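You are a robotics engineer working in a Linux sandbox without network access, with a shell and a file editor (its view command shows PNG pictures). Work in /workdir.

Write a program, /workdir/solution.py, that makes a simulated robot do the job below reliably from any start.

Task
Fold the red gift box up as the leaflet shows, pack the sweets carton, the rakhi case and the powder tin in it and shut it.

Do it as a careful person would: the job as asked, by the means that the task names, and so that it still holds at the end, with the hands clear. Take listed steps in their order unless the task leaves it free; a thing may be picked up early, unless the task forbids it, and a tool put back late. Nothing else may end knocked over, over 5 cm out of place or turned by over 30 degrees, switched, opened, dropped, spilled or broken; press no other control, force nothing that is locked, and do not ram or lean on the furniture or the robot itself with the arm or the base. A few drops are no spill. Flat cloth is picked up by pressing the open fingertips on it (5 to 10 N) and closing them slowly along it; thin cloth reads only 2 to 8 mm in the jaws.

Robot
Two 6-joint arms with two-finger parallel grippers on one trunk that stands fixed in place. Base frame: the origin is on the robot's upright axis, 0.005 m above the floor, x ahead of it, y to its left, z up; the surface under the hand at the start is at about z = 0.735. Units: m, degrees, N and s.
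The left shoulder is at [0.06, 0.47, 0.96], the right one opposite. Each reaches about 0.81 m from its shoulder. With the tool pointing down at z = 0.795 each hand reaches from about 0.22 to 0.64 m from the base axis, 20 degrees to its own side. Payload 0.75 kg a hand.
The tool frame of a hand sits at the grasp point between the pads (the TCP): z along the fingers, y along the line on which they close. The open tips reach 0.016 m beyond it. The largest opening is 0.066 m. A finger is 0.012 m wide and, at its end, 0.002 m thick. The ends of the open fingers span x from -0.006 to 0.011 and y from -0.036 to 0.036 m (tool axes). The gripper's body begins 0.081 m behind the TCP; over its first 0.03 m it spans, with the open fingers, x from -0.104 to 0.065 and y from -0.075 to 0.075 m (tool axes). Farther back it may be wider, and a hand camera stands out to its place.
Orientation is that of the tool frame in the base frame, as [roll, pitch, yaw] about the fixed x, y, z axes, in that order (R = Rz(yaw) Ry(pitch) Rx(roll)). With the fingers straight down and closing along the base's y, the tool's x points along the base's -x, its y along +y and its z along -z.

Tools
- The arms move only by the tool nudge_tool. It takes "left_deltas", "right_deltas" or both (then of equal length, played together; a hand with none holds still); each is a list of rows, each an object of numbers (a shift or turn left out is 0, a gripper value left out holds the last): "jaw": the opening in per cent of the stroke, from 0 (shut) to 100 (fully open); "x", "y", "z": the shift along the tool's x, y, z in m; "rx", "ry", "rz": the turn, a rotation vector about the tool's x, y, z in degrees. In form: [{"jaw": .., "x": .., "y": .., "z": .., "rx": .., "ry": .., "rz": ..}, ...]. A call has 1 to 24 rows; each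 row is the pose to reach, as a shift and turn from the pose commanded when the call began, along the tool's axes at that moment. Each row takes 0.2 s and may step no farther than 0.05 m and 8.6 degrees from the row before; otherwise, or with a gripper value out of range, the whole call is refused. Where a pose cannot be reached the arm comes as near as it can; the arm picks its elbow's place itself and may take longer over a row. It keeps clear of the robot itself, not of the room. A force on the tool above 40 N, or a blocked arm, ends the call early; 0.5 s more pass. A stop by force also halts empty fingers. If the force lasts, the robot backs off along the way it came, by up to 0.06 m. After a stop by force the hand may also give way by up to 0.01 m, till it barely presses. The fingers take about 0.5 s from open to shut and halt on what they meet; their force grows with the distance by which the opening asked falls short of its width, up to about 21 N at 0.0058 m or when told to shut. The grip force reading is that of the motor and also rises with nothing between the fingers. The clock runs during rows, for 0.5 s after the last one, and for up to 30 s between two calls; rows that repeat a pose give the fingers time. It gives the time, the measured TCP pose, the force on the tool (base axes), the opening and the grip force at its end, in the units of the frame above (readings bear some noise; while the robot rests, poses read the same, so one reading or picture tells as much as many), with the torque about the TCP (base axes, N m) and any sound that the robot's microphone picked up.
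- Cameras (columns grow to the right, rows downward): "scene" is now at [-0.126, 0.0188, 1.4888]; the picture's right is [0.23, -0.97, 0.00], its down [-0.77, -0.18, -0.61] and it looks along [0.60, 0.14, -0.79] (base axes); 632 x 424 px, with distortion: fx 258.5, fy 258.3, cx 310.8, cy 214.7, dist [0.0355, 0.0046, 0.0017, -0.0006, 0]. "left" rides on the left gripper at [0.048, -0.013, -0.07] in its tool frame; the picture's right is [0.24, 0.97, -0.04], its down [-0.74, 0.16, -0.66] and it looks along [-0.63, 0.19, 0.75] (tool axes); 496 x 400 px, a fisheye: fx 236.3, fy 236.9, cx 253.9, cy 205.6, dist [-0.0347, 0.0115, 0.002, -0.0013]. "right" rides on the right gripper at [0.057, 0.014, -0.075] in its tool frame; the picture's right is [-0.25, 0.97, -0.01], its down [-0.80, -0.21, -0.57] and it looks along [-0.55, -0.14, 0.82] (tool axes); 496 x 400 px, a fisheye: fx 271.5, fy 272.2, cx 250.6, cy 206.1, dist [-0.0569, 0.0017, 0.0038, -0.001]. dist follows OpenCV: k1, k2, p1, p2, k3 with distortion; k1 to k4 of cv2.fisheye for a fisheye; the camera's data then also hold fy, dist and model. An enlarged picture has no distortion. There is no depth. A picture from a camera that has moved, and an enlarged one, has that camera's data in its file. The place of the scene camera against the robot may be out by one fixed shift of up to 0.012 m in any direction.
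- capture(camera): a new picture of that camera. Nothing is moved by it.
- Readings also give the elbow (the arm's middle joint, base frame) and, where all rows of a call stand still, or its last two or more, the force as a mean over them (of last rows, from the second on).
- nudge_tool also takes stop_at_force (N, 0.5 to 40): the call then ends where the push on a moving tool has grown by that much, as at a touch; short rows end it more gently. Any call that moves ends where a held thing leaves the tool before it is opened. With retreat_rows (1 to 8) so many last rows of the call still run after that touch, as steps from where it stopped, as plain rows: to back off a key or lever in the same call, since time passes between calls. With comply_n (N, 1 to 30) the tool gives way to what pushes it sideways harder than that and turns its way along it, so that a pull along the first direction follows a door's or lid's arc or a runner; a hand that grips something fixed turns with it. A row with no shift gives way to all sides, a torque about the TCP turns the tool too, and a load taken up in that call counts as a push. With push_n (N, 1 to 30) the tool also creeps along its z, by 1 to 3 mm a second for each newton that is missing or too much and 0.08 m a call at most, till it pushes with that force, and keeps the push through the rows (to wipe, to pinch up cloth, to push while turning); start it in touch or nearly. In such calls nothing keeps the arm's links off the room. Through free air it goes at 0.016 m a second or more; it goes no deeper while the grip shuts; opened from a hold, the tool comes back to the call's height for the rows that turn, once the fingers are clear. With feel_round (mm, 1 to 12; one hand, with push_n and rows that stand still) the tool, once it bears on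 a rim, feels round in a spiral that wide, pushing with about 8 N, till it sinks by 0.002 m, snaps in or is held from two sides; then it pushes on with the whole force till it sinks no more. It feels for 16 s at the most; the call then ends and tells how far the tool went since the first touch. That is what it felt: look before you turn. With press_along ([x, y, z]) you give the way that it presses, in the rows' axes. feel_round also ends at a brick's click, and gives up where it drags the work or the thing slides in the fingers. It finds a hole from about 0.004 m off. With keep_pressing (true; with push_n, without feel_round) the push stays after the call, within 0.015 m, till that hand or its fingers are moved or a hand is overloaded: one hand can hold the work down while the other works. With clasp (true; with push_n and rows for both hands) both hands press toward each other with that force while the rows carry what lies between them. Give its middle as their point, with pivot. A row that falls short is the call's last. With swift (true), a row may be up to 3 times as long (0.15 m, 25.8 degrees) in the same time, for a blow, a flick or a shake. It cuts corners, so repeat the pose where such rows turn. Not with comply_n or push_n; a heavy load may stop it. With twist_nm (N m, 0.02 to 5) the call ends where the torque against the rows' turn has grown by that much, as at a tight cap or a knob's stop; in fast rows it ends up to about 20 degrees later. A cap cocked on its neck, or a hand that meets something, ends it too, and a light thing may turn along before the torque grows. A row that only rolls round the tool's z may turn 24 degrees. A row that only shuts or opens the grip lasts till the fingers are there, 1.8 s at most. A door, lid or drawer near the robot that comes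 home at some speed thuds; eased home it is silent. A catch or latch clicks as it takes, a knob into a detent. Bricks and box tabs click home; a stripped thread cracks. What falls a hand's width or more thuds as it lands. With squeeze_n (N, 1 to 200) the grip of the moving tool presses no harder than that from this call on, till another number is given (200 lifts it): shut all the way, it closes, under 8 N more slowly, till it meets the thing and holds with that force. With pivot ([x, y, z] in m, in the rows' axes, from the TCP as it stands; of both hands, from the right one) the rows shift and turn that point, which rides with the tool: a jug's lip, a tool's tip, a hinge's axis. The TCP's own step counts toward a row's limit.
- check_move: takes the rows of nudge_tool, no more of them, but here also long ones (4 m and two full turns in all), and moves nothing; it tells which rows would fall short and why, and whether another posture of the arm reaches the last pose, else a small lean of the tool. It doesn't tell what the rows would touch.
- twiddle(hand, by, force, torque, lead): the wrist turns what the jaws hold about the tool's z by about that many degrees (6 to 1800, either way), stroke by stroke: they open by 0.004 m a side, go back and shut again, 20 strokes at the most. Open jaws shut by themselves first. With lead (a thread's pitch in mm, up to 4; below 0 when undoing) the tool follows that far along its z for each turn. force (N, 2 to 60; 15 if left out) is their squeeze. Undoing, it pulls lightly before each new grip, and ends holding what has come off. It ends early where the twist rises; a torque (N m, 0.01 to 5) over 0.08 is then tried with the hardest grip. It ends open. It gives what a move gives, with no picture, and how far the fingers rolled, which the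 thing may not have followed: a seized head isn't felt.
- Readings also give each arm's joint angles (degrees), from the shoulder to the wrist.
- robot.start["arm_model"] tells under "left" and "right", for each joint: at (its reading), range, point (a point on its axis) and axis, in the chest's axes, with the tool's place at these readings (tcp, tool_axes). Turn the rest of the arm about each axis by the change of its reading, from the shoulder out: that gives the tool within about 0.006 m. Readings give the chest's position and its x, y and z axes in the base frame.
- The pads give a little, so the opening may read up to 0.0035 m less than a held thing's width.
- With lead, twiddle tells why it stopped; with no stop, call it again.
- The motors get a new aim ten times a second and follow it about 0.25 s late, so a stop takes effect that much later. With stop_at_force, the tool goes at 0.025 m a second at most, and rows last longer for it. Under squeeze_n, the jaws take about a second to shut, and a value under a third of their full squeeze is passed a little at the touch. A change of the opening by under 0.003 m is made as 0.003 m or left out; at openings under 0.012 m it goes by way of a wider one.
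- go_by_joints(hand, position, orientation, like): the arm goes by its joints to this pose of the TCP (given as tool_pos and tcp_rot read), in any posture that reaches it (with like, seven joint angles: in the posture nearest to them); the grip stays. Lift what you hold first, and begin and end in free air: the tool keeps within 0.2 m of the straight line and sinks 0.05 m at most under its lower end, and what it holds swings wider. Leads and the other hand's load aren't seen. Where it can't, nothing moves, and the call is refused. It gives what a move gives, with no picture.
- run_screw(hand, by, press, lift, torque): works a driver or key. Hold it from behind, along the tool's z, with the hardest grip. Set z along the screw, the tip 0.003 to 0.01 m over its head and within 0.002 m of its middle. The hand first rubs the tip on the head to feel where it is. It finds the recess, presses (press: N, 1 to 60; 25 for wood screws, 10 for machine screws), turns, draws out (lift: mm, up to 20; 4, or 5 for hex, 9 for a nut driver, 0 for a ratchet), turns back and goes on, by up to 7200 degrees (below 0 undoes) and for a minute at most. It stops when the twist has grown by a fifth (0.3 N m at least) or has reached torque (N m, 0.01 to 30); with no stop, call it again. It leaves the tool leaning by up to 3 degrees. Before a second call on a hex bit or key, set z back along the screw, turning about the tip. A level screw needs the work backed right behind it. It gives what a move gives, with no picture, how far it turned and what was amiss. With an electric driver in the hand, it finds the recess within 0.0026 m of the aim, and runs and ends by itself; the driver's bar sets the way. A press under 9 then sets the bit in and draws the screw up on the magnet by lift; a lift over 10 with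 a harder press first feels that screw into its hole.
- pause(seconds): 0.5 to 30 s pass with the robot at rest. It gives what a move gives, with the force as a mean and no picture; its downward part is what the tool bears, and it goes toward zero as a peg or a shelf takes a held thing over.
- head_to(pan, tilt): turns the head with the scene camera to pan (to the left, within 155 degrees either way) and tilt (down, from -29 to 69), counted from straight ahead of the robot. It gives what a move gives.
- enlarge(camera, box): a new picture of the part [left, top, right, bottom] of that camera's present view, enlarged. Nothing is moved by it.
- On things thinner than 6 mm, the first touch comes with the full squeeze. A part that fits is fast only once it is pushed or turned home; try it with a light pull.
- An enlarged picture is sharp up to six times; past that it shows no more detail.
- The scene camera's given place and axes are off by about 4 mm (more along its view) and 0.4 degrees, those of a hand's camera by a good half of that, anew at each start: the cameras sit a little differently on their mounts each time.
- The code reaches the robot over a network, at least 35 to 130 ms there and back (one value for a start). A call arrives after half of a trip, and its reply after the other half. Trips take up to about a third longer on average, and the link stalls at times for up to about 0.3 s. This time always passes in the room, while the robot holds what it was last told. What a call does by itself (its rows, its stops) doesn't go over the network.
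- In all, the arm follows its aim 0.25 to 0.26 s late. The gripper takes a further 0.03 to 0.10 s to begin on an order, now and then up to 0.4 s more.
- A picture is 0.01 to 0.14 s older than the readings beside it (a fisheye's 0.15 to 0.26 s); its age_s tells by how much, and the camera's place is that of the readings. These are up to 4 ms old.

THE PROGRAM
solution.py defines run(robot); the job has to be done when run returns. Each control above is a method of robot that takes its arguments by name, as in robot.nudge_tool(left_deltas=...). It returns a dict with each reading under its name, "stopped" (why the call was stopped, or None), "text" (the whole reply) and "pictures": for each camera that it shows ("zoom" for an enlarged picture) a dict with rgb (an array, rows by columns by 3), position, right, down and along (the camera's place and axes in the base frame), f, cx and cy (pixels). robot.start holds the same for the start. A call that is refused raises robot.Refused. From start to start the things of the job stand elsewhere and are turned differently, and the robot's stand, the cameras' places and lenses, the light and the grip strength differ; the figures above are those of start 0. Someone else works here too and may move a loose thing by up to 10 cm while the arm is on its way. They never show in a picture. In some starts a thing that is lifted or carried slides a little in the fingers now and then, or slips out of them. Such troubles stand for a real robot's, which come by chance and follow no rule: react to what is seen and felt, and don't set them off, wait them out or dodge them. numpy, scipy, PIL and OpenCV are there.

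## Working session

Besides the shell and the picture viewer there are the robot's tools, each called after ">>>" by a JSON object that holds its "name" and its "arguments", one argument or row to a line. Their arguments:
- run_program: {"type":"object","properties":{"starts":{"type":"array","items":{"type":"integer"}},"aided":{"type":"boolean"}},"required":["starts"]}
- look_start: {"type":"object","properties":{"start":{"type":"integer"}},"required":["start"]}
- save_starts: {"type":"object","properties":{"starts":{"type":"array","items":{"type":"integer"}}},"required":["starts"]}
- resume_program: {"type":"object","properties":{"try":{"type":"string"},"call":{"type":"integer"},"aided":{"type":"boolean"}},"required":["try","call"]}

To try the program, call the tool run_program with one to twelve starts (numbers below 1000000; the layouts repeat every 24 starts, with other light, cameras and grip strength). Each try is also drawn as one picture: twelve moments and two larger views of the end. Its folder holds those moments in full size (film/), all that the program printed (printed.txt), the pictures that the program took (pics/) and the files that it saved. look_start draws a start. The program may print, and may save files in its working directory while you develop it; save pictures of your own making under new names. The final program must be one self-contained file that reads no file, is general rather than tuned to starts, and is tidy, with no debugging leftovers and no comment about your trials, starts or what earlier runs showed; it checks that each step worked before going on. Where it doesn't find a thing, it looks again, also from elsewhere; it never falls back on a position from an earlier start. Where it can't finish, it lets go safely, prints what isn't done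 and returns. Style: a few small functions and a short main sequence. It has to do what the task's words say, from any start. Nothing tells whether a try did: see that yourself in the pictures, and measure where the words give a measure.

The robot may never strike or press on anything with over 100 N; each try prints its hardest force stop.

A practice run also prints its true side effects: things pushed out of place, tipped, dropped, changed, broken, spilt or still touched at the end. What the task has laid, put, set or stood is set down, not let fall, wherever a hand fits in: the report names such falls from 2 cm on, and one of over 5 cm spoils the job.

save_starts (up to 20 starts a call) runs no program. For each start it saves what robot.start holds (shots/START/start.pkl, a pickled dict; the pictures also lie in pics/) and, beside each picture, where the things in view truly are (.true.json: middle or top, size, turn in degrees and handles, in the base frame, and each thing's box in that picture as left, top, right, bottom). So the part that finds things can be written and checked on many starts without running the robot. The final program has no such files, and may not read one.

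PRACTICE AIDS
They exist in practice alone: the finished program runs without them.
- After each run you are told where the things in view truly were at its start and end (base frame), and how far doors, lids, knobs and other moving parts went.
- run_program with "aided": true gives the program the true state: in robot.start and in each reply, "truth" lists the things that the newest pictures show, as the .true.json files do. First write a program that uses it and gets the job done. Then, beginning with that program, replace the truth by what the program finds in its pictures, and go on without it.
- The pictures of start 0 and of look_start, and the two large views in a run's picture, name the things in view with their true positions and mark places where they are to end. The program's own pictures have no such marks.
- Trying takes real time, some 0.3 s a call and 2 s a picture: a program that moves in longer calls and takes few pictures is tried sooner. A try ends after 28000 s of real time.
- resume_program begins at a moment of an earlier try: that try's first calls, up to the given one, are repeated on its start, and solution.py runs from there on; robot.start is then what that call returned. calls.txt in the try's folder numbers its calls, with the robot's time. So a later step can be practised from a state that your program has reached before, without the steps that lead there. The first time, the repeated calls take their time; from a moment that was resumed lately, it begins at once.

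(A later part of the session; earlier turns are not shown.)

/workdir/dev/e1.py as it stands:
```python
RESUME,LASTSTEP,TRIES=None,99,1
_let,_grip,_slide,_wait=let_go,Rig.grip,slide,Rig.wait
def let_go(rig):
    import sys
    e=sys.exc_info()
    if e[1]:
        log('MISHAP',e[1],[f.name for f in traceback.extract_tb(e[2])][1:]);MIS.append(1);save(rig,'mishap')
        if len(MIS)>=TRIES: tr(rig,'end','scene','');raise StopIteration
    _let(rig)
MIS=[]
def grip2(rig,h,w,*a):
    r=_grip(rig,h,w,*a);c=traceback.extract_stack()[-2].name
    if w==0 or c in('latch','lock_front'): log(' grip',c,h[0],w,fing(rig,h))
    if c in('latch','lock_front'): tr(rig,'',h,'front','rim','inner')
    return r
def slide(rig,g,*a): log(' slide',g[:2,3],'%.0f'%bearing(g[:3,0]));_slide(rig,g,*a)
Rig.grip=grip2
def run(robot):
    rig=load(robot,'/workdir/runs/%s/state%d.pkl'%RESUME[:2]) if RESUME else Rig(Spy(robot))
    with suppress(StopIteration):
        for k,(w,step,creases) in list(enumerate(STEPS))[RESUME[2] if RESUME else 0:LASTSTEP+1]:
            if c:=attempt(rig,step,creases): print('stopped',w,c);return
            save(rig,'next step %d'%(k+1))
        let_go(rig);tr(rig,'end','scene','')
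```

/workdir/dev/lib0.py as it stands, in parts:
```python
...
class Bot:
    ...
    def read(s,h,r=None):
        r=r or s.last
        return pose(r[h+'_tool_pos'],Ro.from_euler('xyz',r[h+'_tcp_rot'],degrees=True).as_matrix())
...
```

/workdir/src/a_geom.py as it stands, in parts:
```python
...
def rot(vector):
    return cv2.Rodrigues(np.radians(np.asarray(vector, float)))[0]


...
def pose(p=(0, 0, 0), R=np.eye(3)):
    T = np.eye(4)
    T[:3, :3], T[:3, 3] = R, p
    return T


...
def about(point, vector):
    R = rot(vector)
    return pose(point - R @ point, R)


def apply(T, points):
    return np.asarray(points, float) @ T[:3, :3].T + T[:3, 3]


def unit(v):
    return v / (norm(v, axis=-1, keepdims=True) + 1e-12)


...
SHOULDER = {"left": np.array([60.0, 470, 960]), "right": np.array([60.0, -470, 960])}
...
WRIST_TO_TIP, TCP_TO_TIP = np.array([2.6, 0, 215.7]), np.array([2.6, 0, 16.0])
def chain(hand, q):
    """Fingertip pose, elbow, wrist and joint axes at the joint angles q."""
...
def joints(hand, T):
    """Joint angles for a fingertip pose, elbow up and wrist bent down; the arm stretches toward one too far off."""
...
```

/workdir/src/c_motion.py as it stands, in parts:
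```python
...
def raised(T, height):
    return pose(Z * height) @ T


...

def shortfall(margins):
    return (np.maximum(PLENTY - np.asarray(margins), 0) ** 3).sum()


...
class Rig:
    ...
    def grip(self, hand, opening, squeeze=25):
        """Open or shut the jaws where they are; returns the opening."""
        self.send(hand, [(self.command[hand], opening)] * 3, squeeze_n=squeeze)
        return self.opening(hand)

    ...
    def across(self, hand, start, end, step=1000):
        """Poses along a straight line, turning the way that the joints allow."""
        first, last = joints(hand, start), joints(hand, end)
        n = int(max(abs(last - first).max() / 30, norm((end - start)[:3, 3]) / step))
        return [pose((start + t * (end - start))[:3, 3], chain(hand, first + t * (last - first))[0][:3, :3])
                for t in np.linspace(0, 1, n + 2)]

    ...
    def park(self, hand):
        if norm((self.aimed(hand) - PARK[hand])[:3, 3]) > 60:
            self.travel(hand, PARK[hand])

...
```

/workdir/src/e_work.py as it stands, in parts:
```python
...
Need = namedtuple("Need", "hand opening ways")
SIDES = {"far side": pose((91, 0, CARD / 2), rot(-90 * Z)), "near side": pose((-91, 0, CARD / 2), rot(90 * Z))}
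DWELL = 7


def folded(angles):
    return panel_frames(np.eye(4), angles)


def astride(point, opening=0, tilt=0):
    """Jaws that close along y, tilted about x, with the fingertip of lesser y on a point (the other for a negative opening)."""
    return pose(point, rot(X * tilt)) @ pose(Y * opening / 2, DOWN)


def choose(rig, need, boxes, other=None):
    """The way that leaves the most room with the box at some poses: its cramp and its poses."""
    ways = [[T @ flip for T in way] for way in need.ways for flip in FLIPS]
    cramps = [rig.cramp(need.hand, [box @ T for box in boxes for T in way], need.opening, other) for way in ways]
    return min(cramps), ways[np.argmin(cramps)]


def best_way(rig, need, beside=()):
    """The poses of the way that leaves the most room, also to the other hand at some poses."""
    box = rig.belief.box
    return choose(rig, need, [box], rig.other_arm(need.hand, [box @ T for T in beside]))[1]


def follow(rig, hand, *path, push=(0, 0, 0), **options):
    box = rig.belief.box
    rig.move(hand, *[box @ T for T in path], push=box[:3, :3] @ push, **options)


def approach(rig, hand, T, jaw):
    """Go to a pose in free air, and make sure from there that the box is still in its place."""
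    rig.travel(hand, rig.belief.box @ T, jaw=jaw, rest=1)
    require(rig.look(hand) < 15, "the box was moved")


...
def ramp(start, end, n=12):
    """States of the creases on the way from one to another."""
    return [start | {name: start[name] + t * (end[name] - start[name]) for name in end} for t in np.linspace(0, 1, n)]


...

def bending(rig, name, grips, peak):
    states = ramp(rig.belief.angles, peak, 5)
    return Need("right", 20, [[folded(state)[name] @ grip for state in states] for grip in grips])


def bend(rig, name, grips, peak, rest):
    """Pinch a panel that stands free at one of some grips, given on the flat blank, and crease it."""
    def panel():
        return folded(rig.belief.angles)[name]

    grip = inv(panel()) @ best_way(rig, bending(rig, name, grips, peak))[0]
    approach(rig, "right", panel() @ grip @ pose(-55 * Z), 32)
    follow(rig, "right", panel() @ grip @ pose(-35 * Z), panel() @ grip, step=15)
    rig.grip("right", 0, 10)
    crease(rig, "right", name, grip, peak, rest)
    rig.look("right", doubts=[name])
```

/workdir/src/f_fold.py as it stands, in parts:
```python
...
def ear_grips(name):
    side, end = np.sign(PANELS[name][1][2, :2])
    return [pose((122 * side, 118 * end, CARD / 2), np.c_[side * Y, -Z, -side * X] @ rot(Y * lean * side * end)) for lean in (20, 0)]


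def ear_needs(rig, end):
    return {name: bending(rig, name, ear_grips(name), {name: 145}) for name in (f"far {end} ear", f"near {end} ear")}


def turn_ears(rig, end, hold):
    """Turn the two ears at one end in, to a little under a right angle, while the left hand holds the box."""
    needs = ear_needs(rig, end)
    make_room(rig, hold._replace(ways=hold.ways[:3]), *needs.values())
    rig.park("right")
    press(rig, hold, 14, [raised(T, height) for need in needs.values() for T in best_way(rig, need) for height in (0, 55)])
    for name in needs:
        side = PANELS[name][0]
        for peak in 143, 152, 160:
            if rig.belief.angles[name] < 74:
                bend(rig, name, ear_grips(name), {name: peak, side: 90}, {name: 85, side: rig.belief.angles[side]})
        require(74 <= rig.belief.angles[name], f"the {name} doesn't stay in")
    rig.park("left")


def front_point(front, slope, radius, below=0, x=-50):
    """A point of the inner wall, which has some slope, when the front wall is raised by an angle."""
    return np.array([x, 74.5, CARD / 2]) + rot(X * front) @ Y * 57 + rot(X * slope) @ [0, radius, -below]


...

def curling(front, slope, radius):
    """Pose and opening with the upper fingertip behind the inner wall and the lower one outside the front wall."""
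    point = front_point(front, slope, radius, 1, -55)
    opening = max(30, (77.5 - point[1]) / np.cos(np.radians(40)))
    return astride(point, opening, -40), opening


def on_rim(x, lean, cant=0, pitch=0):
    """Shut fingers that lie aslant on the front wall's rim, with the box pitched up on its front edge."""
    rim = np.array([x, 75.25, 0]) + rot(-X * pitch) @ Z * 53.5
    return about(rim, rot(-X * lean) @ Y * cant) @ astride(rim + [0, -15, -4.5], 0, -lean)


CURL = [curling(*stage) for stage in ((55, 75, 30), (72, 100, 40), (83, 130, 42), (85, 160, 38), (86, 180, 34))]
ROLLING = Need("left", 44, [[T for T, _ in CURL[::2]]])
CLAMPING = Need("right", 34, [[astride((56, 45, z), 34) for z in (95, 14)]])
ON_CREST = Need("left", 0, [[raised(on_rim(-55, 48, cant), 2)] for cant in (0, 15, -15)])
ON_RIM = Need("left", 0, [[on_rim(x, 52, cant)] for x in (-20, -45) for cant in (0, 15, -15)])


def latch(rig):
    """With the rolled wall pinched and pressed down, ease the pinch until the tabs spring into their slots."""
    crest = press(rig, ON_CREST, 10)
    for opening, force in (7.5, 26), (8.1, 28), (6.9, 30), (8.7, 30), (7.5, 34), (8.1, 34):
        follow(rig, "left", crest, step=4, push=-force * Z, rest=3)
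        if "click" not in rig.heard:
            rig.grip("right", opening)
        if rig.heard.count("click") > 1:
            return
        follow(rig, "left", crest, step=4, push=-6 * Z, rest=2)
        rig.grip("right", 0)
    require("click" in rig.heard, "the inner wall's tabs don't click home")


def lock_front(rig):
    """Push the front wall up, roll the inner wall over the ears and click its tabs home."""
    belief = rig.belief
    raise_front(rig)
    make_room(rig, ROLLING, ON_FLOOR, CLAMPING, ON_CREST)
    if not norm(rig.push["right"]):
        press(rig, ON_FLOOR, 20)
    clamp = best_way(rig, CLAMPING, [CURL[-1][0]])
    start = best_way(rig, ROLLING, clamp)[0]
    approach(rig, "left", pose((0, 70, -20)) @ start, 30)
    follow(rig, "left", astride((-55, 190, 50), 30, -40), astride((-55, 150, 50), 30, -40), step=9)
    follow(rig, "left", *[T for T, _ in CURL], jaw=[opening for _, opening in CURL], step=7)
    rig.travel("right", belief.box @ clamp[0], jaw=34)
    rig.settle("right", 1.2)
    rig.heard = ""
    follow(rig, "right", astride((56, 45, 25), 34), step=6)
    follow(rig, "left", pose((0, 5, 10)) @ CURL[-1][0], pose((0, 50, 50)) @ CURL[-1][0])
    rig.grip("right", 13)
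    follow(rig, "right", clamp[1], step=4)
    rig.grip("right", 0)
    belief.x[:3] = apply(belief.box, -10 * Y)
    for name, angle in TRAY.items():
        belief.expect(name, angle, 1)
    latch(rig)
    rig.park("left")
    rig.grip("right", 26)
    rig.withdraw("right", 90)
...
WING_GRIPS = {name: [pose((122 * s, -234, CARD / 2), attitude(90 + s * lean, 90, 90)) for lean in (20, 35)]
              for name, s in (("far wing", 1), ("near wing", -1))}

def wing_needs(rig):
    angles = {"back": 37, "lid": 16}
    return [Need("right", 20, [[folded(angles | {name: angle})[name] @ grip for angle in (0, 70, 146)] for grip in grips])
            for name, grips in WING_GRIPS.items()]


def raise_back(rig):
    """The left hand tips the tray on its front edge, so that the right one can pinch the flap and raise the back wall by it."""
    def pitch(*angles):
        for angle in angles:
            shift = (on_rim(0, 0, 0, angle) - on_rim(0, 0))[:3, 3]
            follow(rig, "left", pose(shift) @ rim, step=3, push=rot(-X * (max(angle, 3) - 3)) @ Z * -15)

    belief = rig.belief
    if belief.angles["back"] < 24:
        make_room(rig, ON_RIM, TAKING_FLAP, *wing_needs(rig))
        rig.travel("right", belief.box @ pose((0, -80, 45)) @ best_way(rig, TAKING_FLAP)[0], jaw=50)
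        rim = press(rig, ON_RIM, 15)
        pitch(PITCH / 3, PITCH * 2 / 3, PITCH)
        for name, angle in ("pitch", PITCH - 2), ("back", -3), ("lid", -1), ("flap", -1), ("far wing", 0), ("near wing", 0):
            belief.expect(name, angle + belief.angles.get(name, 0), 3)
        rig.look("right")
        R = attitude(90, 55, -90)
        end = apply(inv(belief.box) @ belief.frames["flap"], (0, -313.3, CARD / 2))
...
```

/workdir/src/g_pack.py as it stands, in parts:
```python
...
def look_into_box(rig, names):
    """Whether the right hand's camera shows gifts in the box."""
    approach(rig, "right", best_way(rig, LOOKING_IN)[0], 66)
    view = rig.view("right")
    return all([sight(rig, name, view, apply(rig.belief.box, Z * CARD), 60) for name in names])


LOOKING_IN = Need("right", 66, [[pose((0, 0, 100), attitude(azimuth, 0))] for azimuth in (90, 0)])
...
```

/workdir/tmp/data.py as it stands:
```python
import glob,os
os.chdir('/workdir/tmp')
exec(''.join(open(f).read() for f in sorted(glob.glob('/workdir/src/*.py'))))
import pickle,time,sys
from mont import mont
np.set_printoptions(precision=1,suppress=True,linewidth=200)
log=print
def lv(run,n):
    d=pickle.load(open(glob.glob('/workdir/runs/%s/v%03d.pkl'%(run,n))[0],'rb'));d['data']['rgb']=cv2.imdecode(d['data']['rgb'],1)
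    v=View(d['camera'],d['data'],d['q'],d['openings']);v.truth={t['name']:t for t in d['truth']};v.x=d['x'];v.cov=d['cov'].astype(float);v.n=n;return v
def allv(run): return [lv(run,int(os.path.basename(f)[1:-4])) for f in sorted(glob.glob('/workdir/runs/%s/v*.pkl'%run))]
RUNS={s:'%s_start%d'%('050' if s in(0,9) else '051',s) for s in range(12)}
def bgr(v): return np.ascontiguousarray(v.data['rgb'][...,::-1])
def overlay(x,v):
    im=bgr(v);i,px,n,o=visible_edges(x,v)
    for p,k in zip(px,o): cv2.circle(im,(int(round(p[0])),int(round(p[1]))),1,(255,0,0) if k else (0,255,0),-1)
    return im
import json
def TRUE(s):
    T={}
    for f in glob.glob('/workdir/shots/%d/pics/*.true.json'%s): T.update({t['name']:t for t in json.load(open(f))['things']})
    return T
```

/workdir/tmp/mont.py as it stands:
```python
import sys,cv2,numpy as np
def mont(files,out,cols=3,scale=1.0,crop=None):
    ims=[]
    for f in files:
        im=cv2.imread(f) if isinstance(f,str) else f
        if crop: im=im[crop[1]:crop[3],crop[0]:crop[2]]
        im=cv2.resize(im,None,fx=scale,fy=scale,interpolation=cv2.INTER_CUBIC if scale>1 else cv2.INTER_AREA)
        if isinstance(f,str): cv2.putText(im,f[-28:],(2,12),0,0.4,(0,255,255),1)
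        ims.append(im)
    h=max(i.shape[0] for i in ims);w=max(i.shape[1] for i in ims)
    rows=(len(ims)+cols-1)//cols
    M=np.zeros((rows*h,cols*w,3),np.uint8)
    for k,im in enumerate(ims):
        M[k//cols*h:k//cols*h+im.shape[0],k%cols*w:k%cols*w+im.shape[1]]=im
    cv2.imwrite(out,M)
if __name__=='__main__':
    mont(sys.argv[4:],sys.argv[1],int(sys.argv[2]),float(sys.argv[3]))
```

```bash
cd /workdir && python3 - <<'E'
import re
p='src/f_fold.py';s=open(p).read()
a=s.index('def curling(');b=s.index('def latch(')
s=s[:a]+'''def curling(front, slope, radius):
    """Pose and opening with the upper fingertip behind the inner wall and the lower one outside the front wall."""
    point = front_point(front, slope, radius, 1, -62)
    opening = max(30, (77.5 - point[1]) / np.cos(np.radians(40)))
    return astride(point, opening, -40), opening


def on_rim(x, lean, pitch=0):
    """Shut fingers that lie aslant on the front wall's rim, with the box pitched up on its front edge."""
    return astride([x, 60.25, -4.5] + rot(-X * pitch) @ Z * 53.5, 0, -lean)


CURL, CURL_OPENINGS = zip(*[(astride((-62, y, 50), 30, -40), 30) for y in (190, 150)], *[
    curling(*stage) for stage in ((55, 75, 30), (72, 100, 40), (83, 130, 42), (85, 160, 38), (86, 180, 34))])
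ROLLING = Need("left", 44, slewed(CURL, (12, 24)))
CLAMPING = Need("right", 34, [[astride((62, 45, z), 34) for z in (95, 25, 14)]])
ON_CREST = Need("left", 0, slewed([raised(on_rim(-62, 48), 2)], (12, 24)))
ON_RIM = Need("left", 0, slewed([on_rim(-20, 52)], (0, 12, -12)) + slewed([on_rim(-45, 52)], (0, 12, 24)))


'''+s[b:]
s=s.replace('''    clamp = best_way(rig, CLAMPING, [CURL[-1][0]])
    start = best_way(rig, ROLLING, clamp)[0]
    approach(rig, "left", pose((0, 70, -20)) @ start, 30)
    follow(rig, "left", astride((-55, 190, 50), 30, -40), astride((-55, 150, 50), 30, -40), step=9)
    follow(rig, "left", *[T for T, _ in CURL], jaw=[opening for _, opening in CURL], step=7)
''','''    curl = best_way(rig, ROLLING, best_way(rig, CLAMPING, CURL[-1:]))
    clamp = best_way(rig, CLAMPING, curl[-1:])
    approach(rig, "left", raised(curl[0], 10), 30)
    follow(rig, "left", *curl, jaw=CURL_OPENINGS, step=7)
''')
s=s.replace('''    follow(rig, "right", astride((56, 45, 25), 34), step=6)
    follow(rig, "left", pose((0, 5, 10)) @ CURL[-1][0], pose((0, 50, 50)) @ CURL[-1][0])
    rig.grip("right", 13)
    follow(rig, "right", clamp[1], step=4)''','''    follow(rig, "right", clamp[1], step=6)
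    follow(rig, "left", pose((0, 5, 10)) @ curl[-1], pose((0, 50, 50)) @ curl[-1])
    rig.grip("right", 13)
    follow(rig, "right", clamp[2], step=4)''')
s=s.replace("(on_rim(0, 0, 0, angle) - on_rim(0, 0))","(on_rim(0, 0, angle) - on_rim(0, 0))")
open(p,'w').write(s)
p='src/e_work.py';s=open(p).read()
s=s.replace('''def choose(rig''','''def slewed(way, yaws):
    """Variants of a way, with the hand turned about the vertical through its fingertips."""
    return [[about(T[:3, 3], Z * yaw) @ T for T in way] for yaw in yaws]


def choose(rig''')
open(p,'w').write(s)
E
grep -n "solution\|src" tmp/data.py | head; export OMP_NUM_THREADS=1; (python3 dev/fake.py 0 1 2 3 4 5 > tmp/f1.txt 2>&1 &) ; python3 dev/fake.py 6 7 8 9 10 11 > tmp/f2.txt 2>&1; sleep 15; cat tmp/f1.txt tmp/f2.txt
```

```text
3:exec(''.join(open(f).read() for f in sorted(glob.glob('/workdir/src/*.py'))))
0 [ 388 -143   10] raise_sides>[ 406 -165   10] bring_in_left>[ 385 -212    0] lock_front>[ 394 -216  -10] raise_back>[ 350 -155    8] rton:l0[320   0] rton:r0 case:l0[280   0] case:r0  tin:l0[280 -20]  tin:r0 t=835 cpu=20
     r q2lo bend/crease/withdraw 4; r q2lo bend/approach/travel 4; l BOX lock_front/park/travel 3; l BOX turn_ears/park/travel 0; r arm look_into_box/approach/travel -7; l q2lo move_gift/move_gift/travel -30; l arm move_gift/park/travel 3
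1 [362 -76 -30] raise_sides>[401 -80 -18] bring_in_left>[ 368 -179   -9] turn_ears>[ 368 -177   -9] raise_back>[ 394 -151   -4] rton:l0[280  20] rton:r0 case:l0[320   0] case:r0  tin:l0[320   0]  tin:r0 t=788 cpu=20
     l BOX lock_front/park/travel 2; l BOX turn_ears/park/travel 1
2 [ 389 -145  -21] raise_sides>[ 397 -155  -16] bring_in_left>[ 376 -195  -11] raise_back>[ 436 -207  -12] rton:l0[300 -40] rton:r0 case:l0[280 -20] case:r0  tin:l0[280 -40]  tin:r12 shut>[ 456 -207  -11] t=794 cpu=19
     l BOX lock_front/park/travel 3; l BOX crease_lid/park/travel 0; l q2lo move_gift/park/travel -20; l q2lo move_gift/move_gift/travel 1
3 [ 375 -228   13] raise_sides>[ 397 -228   15] bring_in_left>[ 404 -236    4] lock_front>[ 411 -234   -6] rton:l0[300 -40] rton:r0 case:l0[300 -40] case:r0  tin:l12[280 -40]  tin:r12 t=827 cpu=19
     r q4 calibrate/travel 1; r q4 raise_sides/lift_edge 2; r q2lo bend/crease/withdraw -7; r q2lo bend/approach/travel -7; l BOX turn_ears/park/travel 0; r q4 bend/approach/travel -34; r q4 crease_lid/bend -12; l BOX crease_lid/park/travel 0; l q2lo move_gift/park/travel -27; l q2lo move_gift/move_gift/travel -16
4 [ 358 -169    4] raise_sides>[ 404 -169    5] bring_in_left>[ 375 -200   -1] lock_front>[ 384 -203  -11] raise_back>[ 320 -278   11] rton:l12[ 280 -100] rton:r0 case:l0[260 -40] case:r0  tin:l0[320 -20]  tin:r12 shut>[ 366 -262   -3] t=841 cpu=21
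     r q4 calibrate/travel 2; l BOX lock_front/park/travel 2; l BOX turn_ears/park/travel 0; l BOX crease_lid/park/travel 1; l q2lo move_gift/park/travel -18; l q2lo press/approach/travel 4
5 [457 -98  20] raise_sides>[ 457 -197    0] bring_in_left>[ 461 -231   35] raise_front>[ 475 -207    9] lock_front>[ 461 -194   -2] turn_ears>[ 465 -196   -1] raise_back>[ 456 -196   -4] rton:l0[320 -20] rton:r0 case:l0[320 -20] case:r0  tin:l0[320   0]  tin:r12 t=869 cpu=23
     r q2lo bend/approach/travel -30; r arm turn_ears/bend/crease -3; r q4 turn_ears/bend/crease -9; r q4 bend/crease/grip -9; r q4 bend/crease/withdraw -3; l BOX turn_ears/park/travel 0; r q2lo crease_lid/bend -13; r q35 bend/approach/travel -2; r q35 crease_lid/bend/crease -14; l BOX crease_lid/park/travel 0; l q2lo move_gift/park/travel -11; l q2lo press/approach/travel 4
6 [ 383 -213  -42] raise_sides>[ 435 -213  -29] bring_in_left>[ 390 -215  -13] raise_back>[ 307 -274    8] rton:r40[ 280 -100] rton:r0 case:l12[280 -20] case:r25  tin:l0[280 -40]  tin:r12 shut>[ 374 -254   10] t=821 cpu=20
     r q4 calibrate/travel -9; r q4 calibrate/park/travel -2; l BOX lock_front/park/travel 3; l BOX turn_ears/park/travel 0; l BOX crease_lid/park/travel 1; r q1 move_gift/move_gift/travel -30; r q1 pack/move_gift/move_gift -59; r q1 move_gift/move_gift/grip -59; r q1 move_gift/move_gift/carry -37; l q2lo move_gift/park/travel -1; r BOX move_gift/move_gift/carry 1; r BOX move_gift/move_gift/grip -1
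7 [ 367 -302   15] raise_sides>[ 404 -296   11] lock_front>[ 394 -244   -8] turn_ears>[ 383 -235   -3] raise_back>[ 311 -279   11] rton:r25[ 320 -100] rton:r0 case:r25  tin:r40[400 -20]  tin:r0 shut>[ 401 -265    7] t=811 cpu=19
     r q4 calibrate/travel -8; r q4 calibrate/park/travel -1; r q4 raise_sides/lift_edge -13; r q4 raise_sides/approach/travel -7; r arm turn_ears/bend/crease -5; l BOX lock_front/park/travel 1; l BOX turn_ears/park/travel 0; l BOX crease_lid/park/travel 1; r q2lo move_gift/move_gift/travel -30; l q2lo press/approach/travel -6
8 [ 392 -196  -14] raise_sides>[ 398 -276  -17] bring_in_left>[ 383 -266   -9] lock_front>[ 377 -252   -9] turn_ears>[ 365 -245   -5] raise_back>[ 331 -287    0] rton:l12[340 -80] rton:r0 case:l12[320 -60] case:r0  tin:r12 t=826 cpu=20
     r q4 calibrate/travel 1; r q4 turn_ears/bend/crease 2; l BOX lock_front/park/travel 2; l BOX turn_ears/park/travel 0; r q35 bend/approach/travel 3; l BOX crease_lid/park/travel 1; l q2lo move_gift/park/travel -29; l q2lo move_gift/move_gift/travel -29; r q2lo move_gift/move_gift/travel -21; l q2lo press/approach/travel 2
9 [ 403 -357  -12] bring_in_left>[ 412 -271    0] lock_front>[ 408 -242  -15] turn_ears>[ 399 -233   -9] raise_back>[ 389 -268    5] rton:l12[500 100] rton:r40[ 540 -200] rton:r0 case:r25  tin:r12 shut>[ 396 -262    5] t=815 cpu=20
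     r q4 calibrate/travel -7; r q4 calibrate/park/travel 0; r q4 turn_ears/bend/crease 0; l BOX lock_front/park/travel 0; l BOX turn_ears/park/travel 0; r q2lo bend/approach/travel -18; r q35 crease_lid/bend 0; r q35 crease_lid/bend/grip 3; r q35 crease_lid/bend/crease 3; l BOX crease_lid/park/travel 1; l q2lo move_gift/move_gift/travel -6; r q1 move_gift/move_gift/travel -18; r q1 pack/move_gift/move_gift -47; r q1 move_gift/move_gift/grip -47; r q1 move_gift/move_gift/carry -28; r q2lo move_gift/move_gift/travel 0; l q2lo press/approach/travel 0
10 [ 421 -151  -11] bring_in_left>[ 376 -195  -11] raise_back>[ 356 -260   10] rton:l0[300 -40] rton:r0 case:l0[300 -40] case:r0  tin:l0[300 -40]  tin:r12 shut>[ 368 -258    9] t=802 cpu=19
     l BOX lock_front/park/travel 2; r q35 bend/approach/travel -3; r q35 crease_lid/bend 4; l BOX crease_lid/park/travel 1; l q2lo move_gift/park/travel -30
11 [ 453 -258   -6] bring_in_left>[ 418 -263    0] lock_front>[ 410 -236   -7] turn_ears>[ 405 -239   -5] rton:r25[ 400 -100] rton:r0 case:l12[440   0] case:r12  tin:l40[440   0]  tin:r12 t=842 cpu=20
     r q2lo bend/crease/withdraw -1; r q2lo bend/approach/travel -1; r q4 turn_ears/bend/crease 2; l BOX lock_front/park/travel 1; l BOX turn_ears/park/travel 0; r q4 bend/approach/travel -33; r q4 crease_lid/bend -11; l BOX crease_lid/park/travel 0; r q2lo move_gift/move_gift/travel -16; r q2lo look_into_box/approach/travel -21; l q2lo move_gift/move_gift/travel -3; l q2lo move_gift/park/travel -21; r BOX move_gift/move_gift/grip 3
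```

```bash
cd /workdir && python3 - <<'E'
p='src/c_motion.py';s=open(p).read()
s=s.replace('''def shortfall(''','''def eased(hand, T):
    """A pose in free air, drawn in and turned about the fingertips as far as the joints need."""
    for _ in range(4):
        out = apply(T, -WRIST_TO_TIP) - SHOULDER[hand]
        T = pose(unit(out * [1, 1, 0]) * min(0, 590 - norm(out))) @ T
        q = joints(hand, T)
        T[:3, :3] = chain(hand, np.r_[q[:3], np.clip(q[3:], (-165, 16, -165), (165, 120, 165))])[0][:3, :3]
    return T


def shortfall(''')
s=s.replace('''        first, last = joints(hand, start), joints(hand, end)
        n = int(max(abs(last - first).max() / 30, norm((end - start)[:3, 3]) / step))
        return [pose((start + t * (end - start))[:3, 3], chain(hand, first + t * (last - first))[0][:3, :3])
''','''        first, last = (joints(hand, eased(hand, T)) for T in (start, end))
        n = int(max(abs(last - first).max() / 30, norm((end - start)[:3, 3]) / step))
        return [eased(hand, pose((start + t * (end - start))[:3, 3], chain(hand, first + t * (last - first))[0][:3, :3]))
''')
open(p,'w').write(s)
p='src/g_pack.py';s=open(p).read()
s=s.replace('''    approach(rig, "right", best_way(rig, LOOKING_IN)''','''    rig.park("left")
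    approach(rig, "right", best_way(rig, LOOKING_IN)''')
open(p,'w').write(s)
p='src/e_work.py';s=open(p).read()
s=s.replace('''def bending(rig, name, grips, peak):
    states = ramp(rig.belief.angles, peak, 5)
    return Need("right", 20, [[folded(state)[name] @ grip for state in states] for grip in grips])
''','''def bending(name, grips, angles, peak):
    frames = [folded(state)[name] for state in ramp(angles, peak, 4)]
    return Need("right", 20, [[frames[0] @ grip @ BEFORE] + [T @ grip for T in frames] for grip in grips])
''')
s=s.replace('''    grip = inv(panel()) @ best_way(rig, bending(rig, name, grips, peak))[0]
    approach(rig, "right", panel() @ grip @ pose(-55 * Z), 32)
''','''    grip = inv(panel()) @ best_way(rig, bending(name, grips, rig.belief.angles, peak))[1]
    approach(rig, "right", panel() @ grip @ BEFORE, 32)
''')
s=s.replace("DWELL = 7\n","BEFORE = pose(-50 * Z)\nDWELL = 7\n")
open(p,'w').write(s)
p='src/f_fold.py';s=open(p).read()
s=s.replace("bending(rig, name, ear_grips(name), {name: 145})","bending(name, ear_grips(name), rig.belief.angles, {name: 145})")
s=s.replace('''

def wing_needs(rig):
    angles = {"back": 37, "lid": 16}
    return [Need("right", 20, [[folded(angles | {name: angle})[name] @ grip for angle in (0, 70, 146)] for grip in grips])
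            for name, grips in WING_GRIPS.items()]
''','''WINGS = [bending(name, grips, {"back": 37, "lid": 16, name: 0}, {name: 146}) for name, grips in WING_GRIPS.items()]
''')
s=s.replace("*wing_needs(rig)","*WINGS")
open(p,'w').write(s)
E
OMP_NUM_THREADS=1 python3 dev/fake.py 0; ./mk dev/e1.py
```

```text
0 [ 388 -143   10] raise_sides>[ 406 -165   10] bring_in_left>[ 386 -214    0] lock_front>[ 395 -218   -9] raise_back>[ 436 -196  -11] rton:l0[300 -40] rton:r0 case:l0[280 -20] case:r0  tin:l0[280  20]  tin:r0 t=830 cpu=20
     r q2lo bend/crease/withdraw 3; l BOX lock_front/park/travel 3; l BOX turn_ears/park/travel 1; l BOX crease_lid/park/travel 0
```

>>> {"name": "run_program", "arguments": {
  "starts": [0,2],
  "aided": true
}}

```text
start 0: the program ran to its end; ended at 117 s after 73 calls; force stops 0; side effects: none; picture: runs/052_start0/film.png
truly, at the start (base frame, m): red gift box middle [0.392, -0.141, 0.736], turned -170.0 degrees; sweets carton middle [0.325, 0.17, 0.755], turned 86.0 degrees; red gift box inside top [0.392, -0.143, 0.737], turned -170.0 degrees; rakhi case middle [0.399, 0.114, 0.754], turned 105.0 degrees; powder tin middle [0.504, 0.105, 0.755], turned 9.0 degrees; small project board middle [0.41, 0.135, 0.741], turned 84.0 degrees; red gift box back wall middle [0.41, -0.241, 0.736], turned to 0.0 degrees (shut 90.0, open 0.0); red gift box inner wall middle [0.364, 0.013, 0.736], turned to -0.0 degrees (shut 90.0, open 0.0); red gift box lid middle [0.427, -0.336, 0.736], turned to -0.0 degrees (shut 90.0, open 0.0); red gift box wall top middle [0.369, -0.014, 0.736], turned to -0.1 degrees (shut 90.0, open 0.0); red gift box left back ear middle [0.524, -0.219, 0.736], turned to 0.0 degrees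 (shut 90.0, open 0.0); red gift box right back ear middle [0.295, -0.26, 0.736], turned to 0.0 degrees (shut 90.0, open 0.0); red gift box front wall middle [0.374, -0.042, 0.736], turned to 0.0 degrees (shut 90.0, open 0.0); red gift box left side middle [0.507, -0.121, 0.736], turned to 0.1 degrees (shut 90.0, open 0.0); red gift box left lid wing middle [0.533, -0.321, 0.736], turned to 0.0 degrees (shut 90.0, open 0.0); red gift box right side middle [0.277, -0.162, 0.736], turned to -0.0 degrees (shut 90.0, open 0.0)
truly, at the end (base frame, m): red gift box middle [0.308, -0.11, 0.736], turned 167.0 degrees; sweets carton middle [0.323, 0.181, 0.755], turned 82.0 degrees; red gift box inside top [0.307, -0.111, 0.737], turned 167.0 degrees; rakhi case middle [0.394, 0.121, 0.754], turned 102.0 degrees; powder tin middle [0.498, 0.105, 0.755], turned 6.0 degrees; red gift box left side middle [0.418, -0.135, 0.75], turned to 31.9 degrees (shut 90.0, open 0.0); red gift box left front ear middle [0.44, -0.036, 0.75], turned to 0.0 degrees (shut 90.0, open 0.0); red gift box left back ear middle [0.395, -0.233, 0.749], turned to 0.0 degrees (shut 90.0, open 0.0); gift box leaflet middle [0.689, -0.181, 0.868], turned -75.0 degrees; red gift box front wall middle [0.33, -0.012, 0.736], turned to 0.0 degrees (shut 90.0, open 0.0); red gift box wall top middle [0.336, 0.016, 0.736], turned to 0.0 degrees (shut 90.0, open 0.0); red gift box inner wall middle [0.342, 0.043, 0.736], turned to -0.0 degrees (shut 90.0, open 0.0); red gift box back wall middle [0.285, -0.209, 0.736], turned to -0.0 degrees (shut 90.0, open 0.0); red gift box left lid wing middle [0.368, -0.331, 0.736], turned to 0.0 degrees (shut 90.0, open 0.0); small project board middle [0.406, 0.141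, 0.741], turned 80.0 degrees; red gift box lid middle [0.264, -0.303, 0.736], turned to 0.0 degrees (shut 90.0, open 0.0)
truly, parts that move: red gift box back wall turns from 90 (shut) to 0 (open) degrees: 0 at the start, 0 to 0 on the way, -0 at the end; red gift box inner wall turns from 90 (shut) to 0 (open) degrees: -0 at the start, -0 to -0 on the way, -0 at the end; red gift box lid turns from 90 (shut) to 0 (open) degrees: -0 at the start, -0 to -0 on the way, 0 at the end; red gift box wall top turns from 90 (shut) to 0 (open) degrees: -0.1 at the start, -0.1 to -0 on the way, 0 at the end; red gift box left back ear turns from 90 (shut) to 0 (open) degrees: 0 at the start, 0 to 0 on the way, 0 at the end; red gift box right back ear turns from 90 (shut) to 0 (open) degrees: 0 at the start, 0 to 0 on the way, 0 at the end; red gift box front wall turns from 90 (shut) to 0 (open) degrees: 0 at the start, 0 to 0 on the way, 0 at the end; red gift box left side turns from 90 (shut) to 0 (open) degrees: 0.1 at the start, 0.1 to 65.1 on the way, 31.9 at the end

start 2: the program ran to its end; ended at 97 s after 59 calls; force stops 0; side effects: none; picture: runs/052_start2/film.png
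truly, at the start (base frame, m): red gift box middle [0.39, -0.144, 0.749], turned 159.0 degrees; sweets carton middle [0.426, 0.279, 0.768], turned 176.0 degrees; red gift box inside top [0.39, -0.146, 0.75], turned 159.0 degrees; rakhi case middle [0.433, 0.182, 0.766], turned 115.0 degrees; powder tin middle [0.46, 0.099, 0.766], turned 164.0 degrees; red gift box right side middle [0.281, -0.103, 0.749], turned to -0.0 degrees (shut 90.0, open 0.0); small project board middle [0.445, 0.197, 0.753], turned 24.0 degrees; red gift box right front ear middle [0.317, -0.008, 0.749], turned to -0.0 degrees (shut 90.0, open 0.0); red gift box front wall middle [0.426, -0.05, 0.749], turned to -0.0 degrees (shut 90.0, open 0.0); red gift box wall top middle [0.436, -0.024, 0.749], turned to -0.0 degrees (shut 90.0, open 0.0); red gift box inner wall middle [0.446, 0.002, 0.749], turned to -0.0 degrees (shut 90.0, open 0.0); red gift box right back ear middle [0.246, -0.196, 0.749], turned to 0.0 degrees (shut 90.0, open 0.0); red gift box back wall middle [0.354, -0.238, 0.749], turned to -0.0 degrees (shut 90.0, open 0.0); red gift box left side middle [0.5, -0.186, 0.749], turned to -0.0 degrees (shut 90.0, open 0.0); red gift box left front ear middle [0.536, -0.091, 0.749], turned to -0.0 degrees (shut 90.0, open 0.0); red gift box left back ear middle [0.464, -0.279, 0.749], turned to 0.0 degrees (shut 90.0, open 0.0)
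truly, at the end (base frame, m): red gift box middle [0.326, -0.131, 0.749], turned 164.0 degrees; sweets carton middle [0.426, 0.279, 0.768], turned 176.0 degrees; red gift box inside top [0.326, -0.132, 0.75], turned 164.0 degrees; rakhi case middle [0.433, 0.182, 0.766], turned 115.0 degrees; powder tin middle [0.46, 0.099, 0.766], turned 164.0 degrees; red gift box left side middle [0.436, -0.164, 0.76], turned to 23.6 degrees (shut 90.0, open 0.0); red gift box left back ear middle [0.408, -0.259, 0.759], turned to -0.1 degrees (shut 90.0, open 0.0); red gift box left front ear middle [0.465, -0.066, 0.759], turned to -0.1 degrees (shut 90.0, open 0.0); gift box leaflet middle [0.679, -0.224, 0.881], turned -99.0 degrees; red gift box back wall middle [0.298, -0.228, 0.749], turned to -0.0 degrees (shut 90.0, open 0.0); red gift box front wall middle [0.354, -0.035, 0.75], turned to 0.9 degrees (shut 90.0, open 0.0); red gift box left lid wing middle [0.373, -0.355, 0.749], turned to -0.0 degrees (shut 90.0, open 0.0); red gift box wall top middle [0.362, -0.007, 0.75], turned to 0.0 degrees (shut 90.0, open 0.0); red gift box inner wall middle [0.37, 0.019, 0.75], turned to 0.0 degrees (shut 90.0, open 0.0); red gift box lid middle [0.27, -0.321, 0.749], turned to 0.0 degrees (shut 90.0, open 0.0); red gift box right side middle [0.214, -0.098, 0.749], turned to 0.1 degrees (shut 90.0, open 0.0)
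truly, parts that move: red gift box right side turns from 90 (shut) to 0 (open) degrees: -0 at the start, -0 to 0.1 on the way, 0.1 at the end; red gift box right front ear turns from 90 (shut) to 0 (open) degrees: -0 at the start, -0 to 0.1 on the way, 0.1 at the end; red gift box front wall turns from 90 (shut) to 0 (open) degrees: -0 at the start, -0 to 0.9 on the way, 0.9 at the end; red gift box wall top turns from 90 (shut) to 0 (open) degrees: -0 at the start, -0 to -0 on the way, 0 at the end; red gift box inner wall turns from 90 (shut) to 0 (open) degrees: -0 at the start, -0 to -0 on the way, 0 at the end; red gift box right back ear turns from 90 (shut) to 0 (open) degrees: 0 at the start, 0 to 0 on the way, 0 at the end; red gift box back wall turns from 90 (shut) to 0 (open) degrees: -0 at the start, -0 to -0 on the way, -0 at the end; red gift box left side turns from 90 (shut) to 0 (open) degrees: -0 at the start, -0 to 47.8 on the way, 23.6 at the end
```

```bash
cd /workdir && ./lg 052_start0; ./lg 052_start2; ls runs/052_start0 runs/052_start0/film; tail -25 runs/052_start0/calls.txt | cut -c1-200
```

```text
== saved 32 next step 1 t=44
 look 36 0.94 [ 389.1 -145. 9.9] (392, -141, 736, 10, 0) 
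 look 51 0.94 [ 384.9 -144.8 8.7] (388, -141, 736, 9, 0) fs 18/17.7
 look 63 0.76 [ 377.7 -143.7 6.7] (381, -140, 736, 7, 0) fs 32/31.6
 look 72 0.02 0.22 [ 329.7 -115.7 -8.3] (308, -110, 736, -13, 0) fs 85/31.9
MISHAP the box doesnt look as it should [raise_ss, approach, look2, look, require]
== saved 72 mishap t=116
 73 end {front 0, rim 0, inner 0, back 0, lid 0, fs 32, ffe 0, fbe 0, fwing 0} (308, -110, 736, -13, 0)
== saved 32 next step 1 t=45
 look 35 0.94 [ 389.3 -143.7 -20.9] (390, -144, 749, -21, 0) 
 look 48 0.93 [ 388.5 -144.8 -21. ] (389, -145, 749, -21, 0) fs 24/23.6
 look 58 0.05 0.46 [ 340.5 -128.8 -12. ] (326, -131, 749, -16, 0) fs 85/23.6
MISHAP the box doesnt look as it should [raise_ss, approach, look2, look, require]
== saved 58 mishap t=96
 59 end {front 1, rim 0, inner 0, back 0, lid 0, fs 24, ffe 0, fbe 0, fwing 0, ns 0} (326, -131, 749, -16, 0)
runs/052_start0:
calls.txt
film
film.png
log.txt
pics
printed.txt
solution.py
state32.pkl
state72.pkl
v004.pkl
v005.pkl
v007.pkl
v009.pkl
v011.pkl
v013.pkl
v015.pkl
v018.pkl
v020.pkl
v023.pkl
v025.pkl
v026.pkl
v027.pkl
v028.pkl
v029.pkl
v030.pkl
v031.pkl
v032.pkl
v035.pkl
v036.pkl
v050.pkl
v051.pkl
v062.pkl
v063.pkl
v069.pkl
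v070.pkl
v071.pkl
v072.pkl
v073.pkl

runs/052_start0/film:
00_0s.png
01_6s.png
02_21s.png
03_34s.png
04_45s.png
05_48s.png
06_66s.png
07_78s.png
08_88s.png
09_100s.png
10_113s.png
11_117s.png
49 77.9 s nudge_tool
50 77.9 s enlarge
51 78.0 s capture
52 79.1 s nudge_tool
53 80.1 s nudge_tool
54 81.3 s nudge_tool
55 83.0 s nudge_tool
56 85.9 s nudge_tool
57 88.1 s nudge_tool
58 92.7 s pause
59 94.0 s nudge_tool
60 95.0 s nudge_tool
61 97.8 s nudge_tool
62 97.8 s enlarge
63 97.9 s capture
64 99.8 s nudge_tool
65 105.2 s nudge_tool
66 112.8 s pause
67 114.7 s nudge_tool
68 116.3 s nudge_tool
69 116.4 s enlarge
70 116.5 s capture
71 116.7 s capture
72 116.8 s enlarge
73 117.0 s enlarge
```

```bash
cd /workdir && ls runs | tr '\n' ' ' | cut -c1-1500; echo; grep -l "push_over" runs/*/solution.py | tr '\n' ' '; python3 tmp/mont.py tmp/m.png 2 1 runs/052_start0/film/09_100s.png runs/052_start0/film/10_113s.png
```

```text
002_start0 003_start0 003_start2 004_start0 004_start2 004_start4 005_start0 005_start3 006_start0 007_start0 008_start0 009_start0 010_start0 011_start0 012_start0 013_start0 014_start0 015_start0 016_start0 017_start0 018_start0 019_start0 020_start0 021_start0 022_start0 023_start0 024_start0 025_start0 026_start0 027_start0 028_start0 029_start0 030_start0 031_start0 032_start0 033_start0 034_start0 035_start0 036_start0 037_start0 038_start0 039_start0 040_start0 041_start0 042_start0 043_start0 044_start0 045_start0 046_start0 047_start0 048_start0 049_start0 050_start0 050_start9 051_start1 051_start10 051_start11 051_start2 051_start3 051_start4 051_start5 051_start6 051_start7 051_start8 052_start0 052_start2 

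runs/020_start0/solution.py runs/021_start0/solution.py runs/022_start0/solution.py runs/023_start0/solution.py runs/024_start0/solution.py runs/025_start0/solution.py runs/026_start0/solution.py runs/027_start0/solution.py runs/028_start0/solution.py runs/029_start0/solution.py runs/030_start0/solution.py runs/031_start0/solution.py runs/032_start0/solution.py runs/033_start0/solution.py runs/034_start0/solution.py runs/035_start0/solution.py runs/036_start0/solution.py runs/037_start0/solution.py runs/038_start0/solution.py runs/039_start0/solution.py runs/040_start0/solution.py runs/041_start0/solution.py runs/042_start0/solution.py runs/043_start0/solution.py runs/044_start0/solution.py runs/045_start0/solution.py runs/046_start0/solution.py runs/047_start0/solution.py runs/048_start0/solution.py runs/049_start0/solution.py runs/052_start0/solution.py runs/052_start2/solution.py 
```

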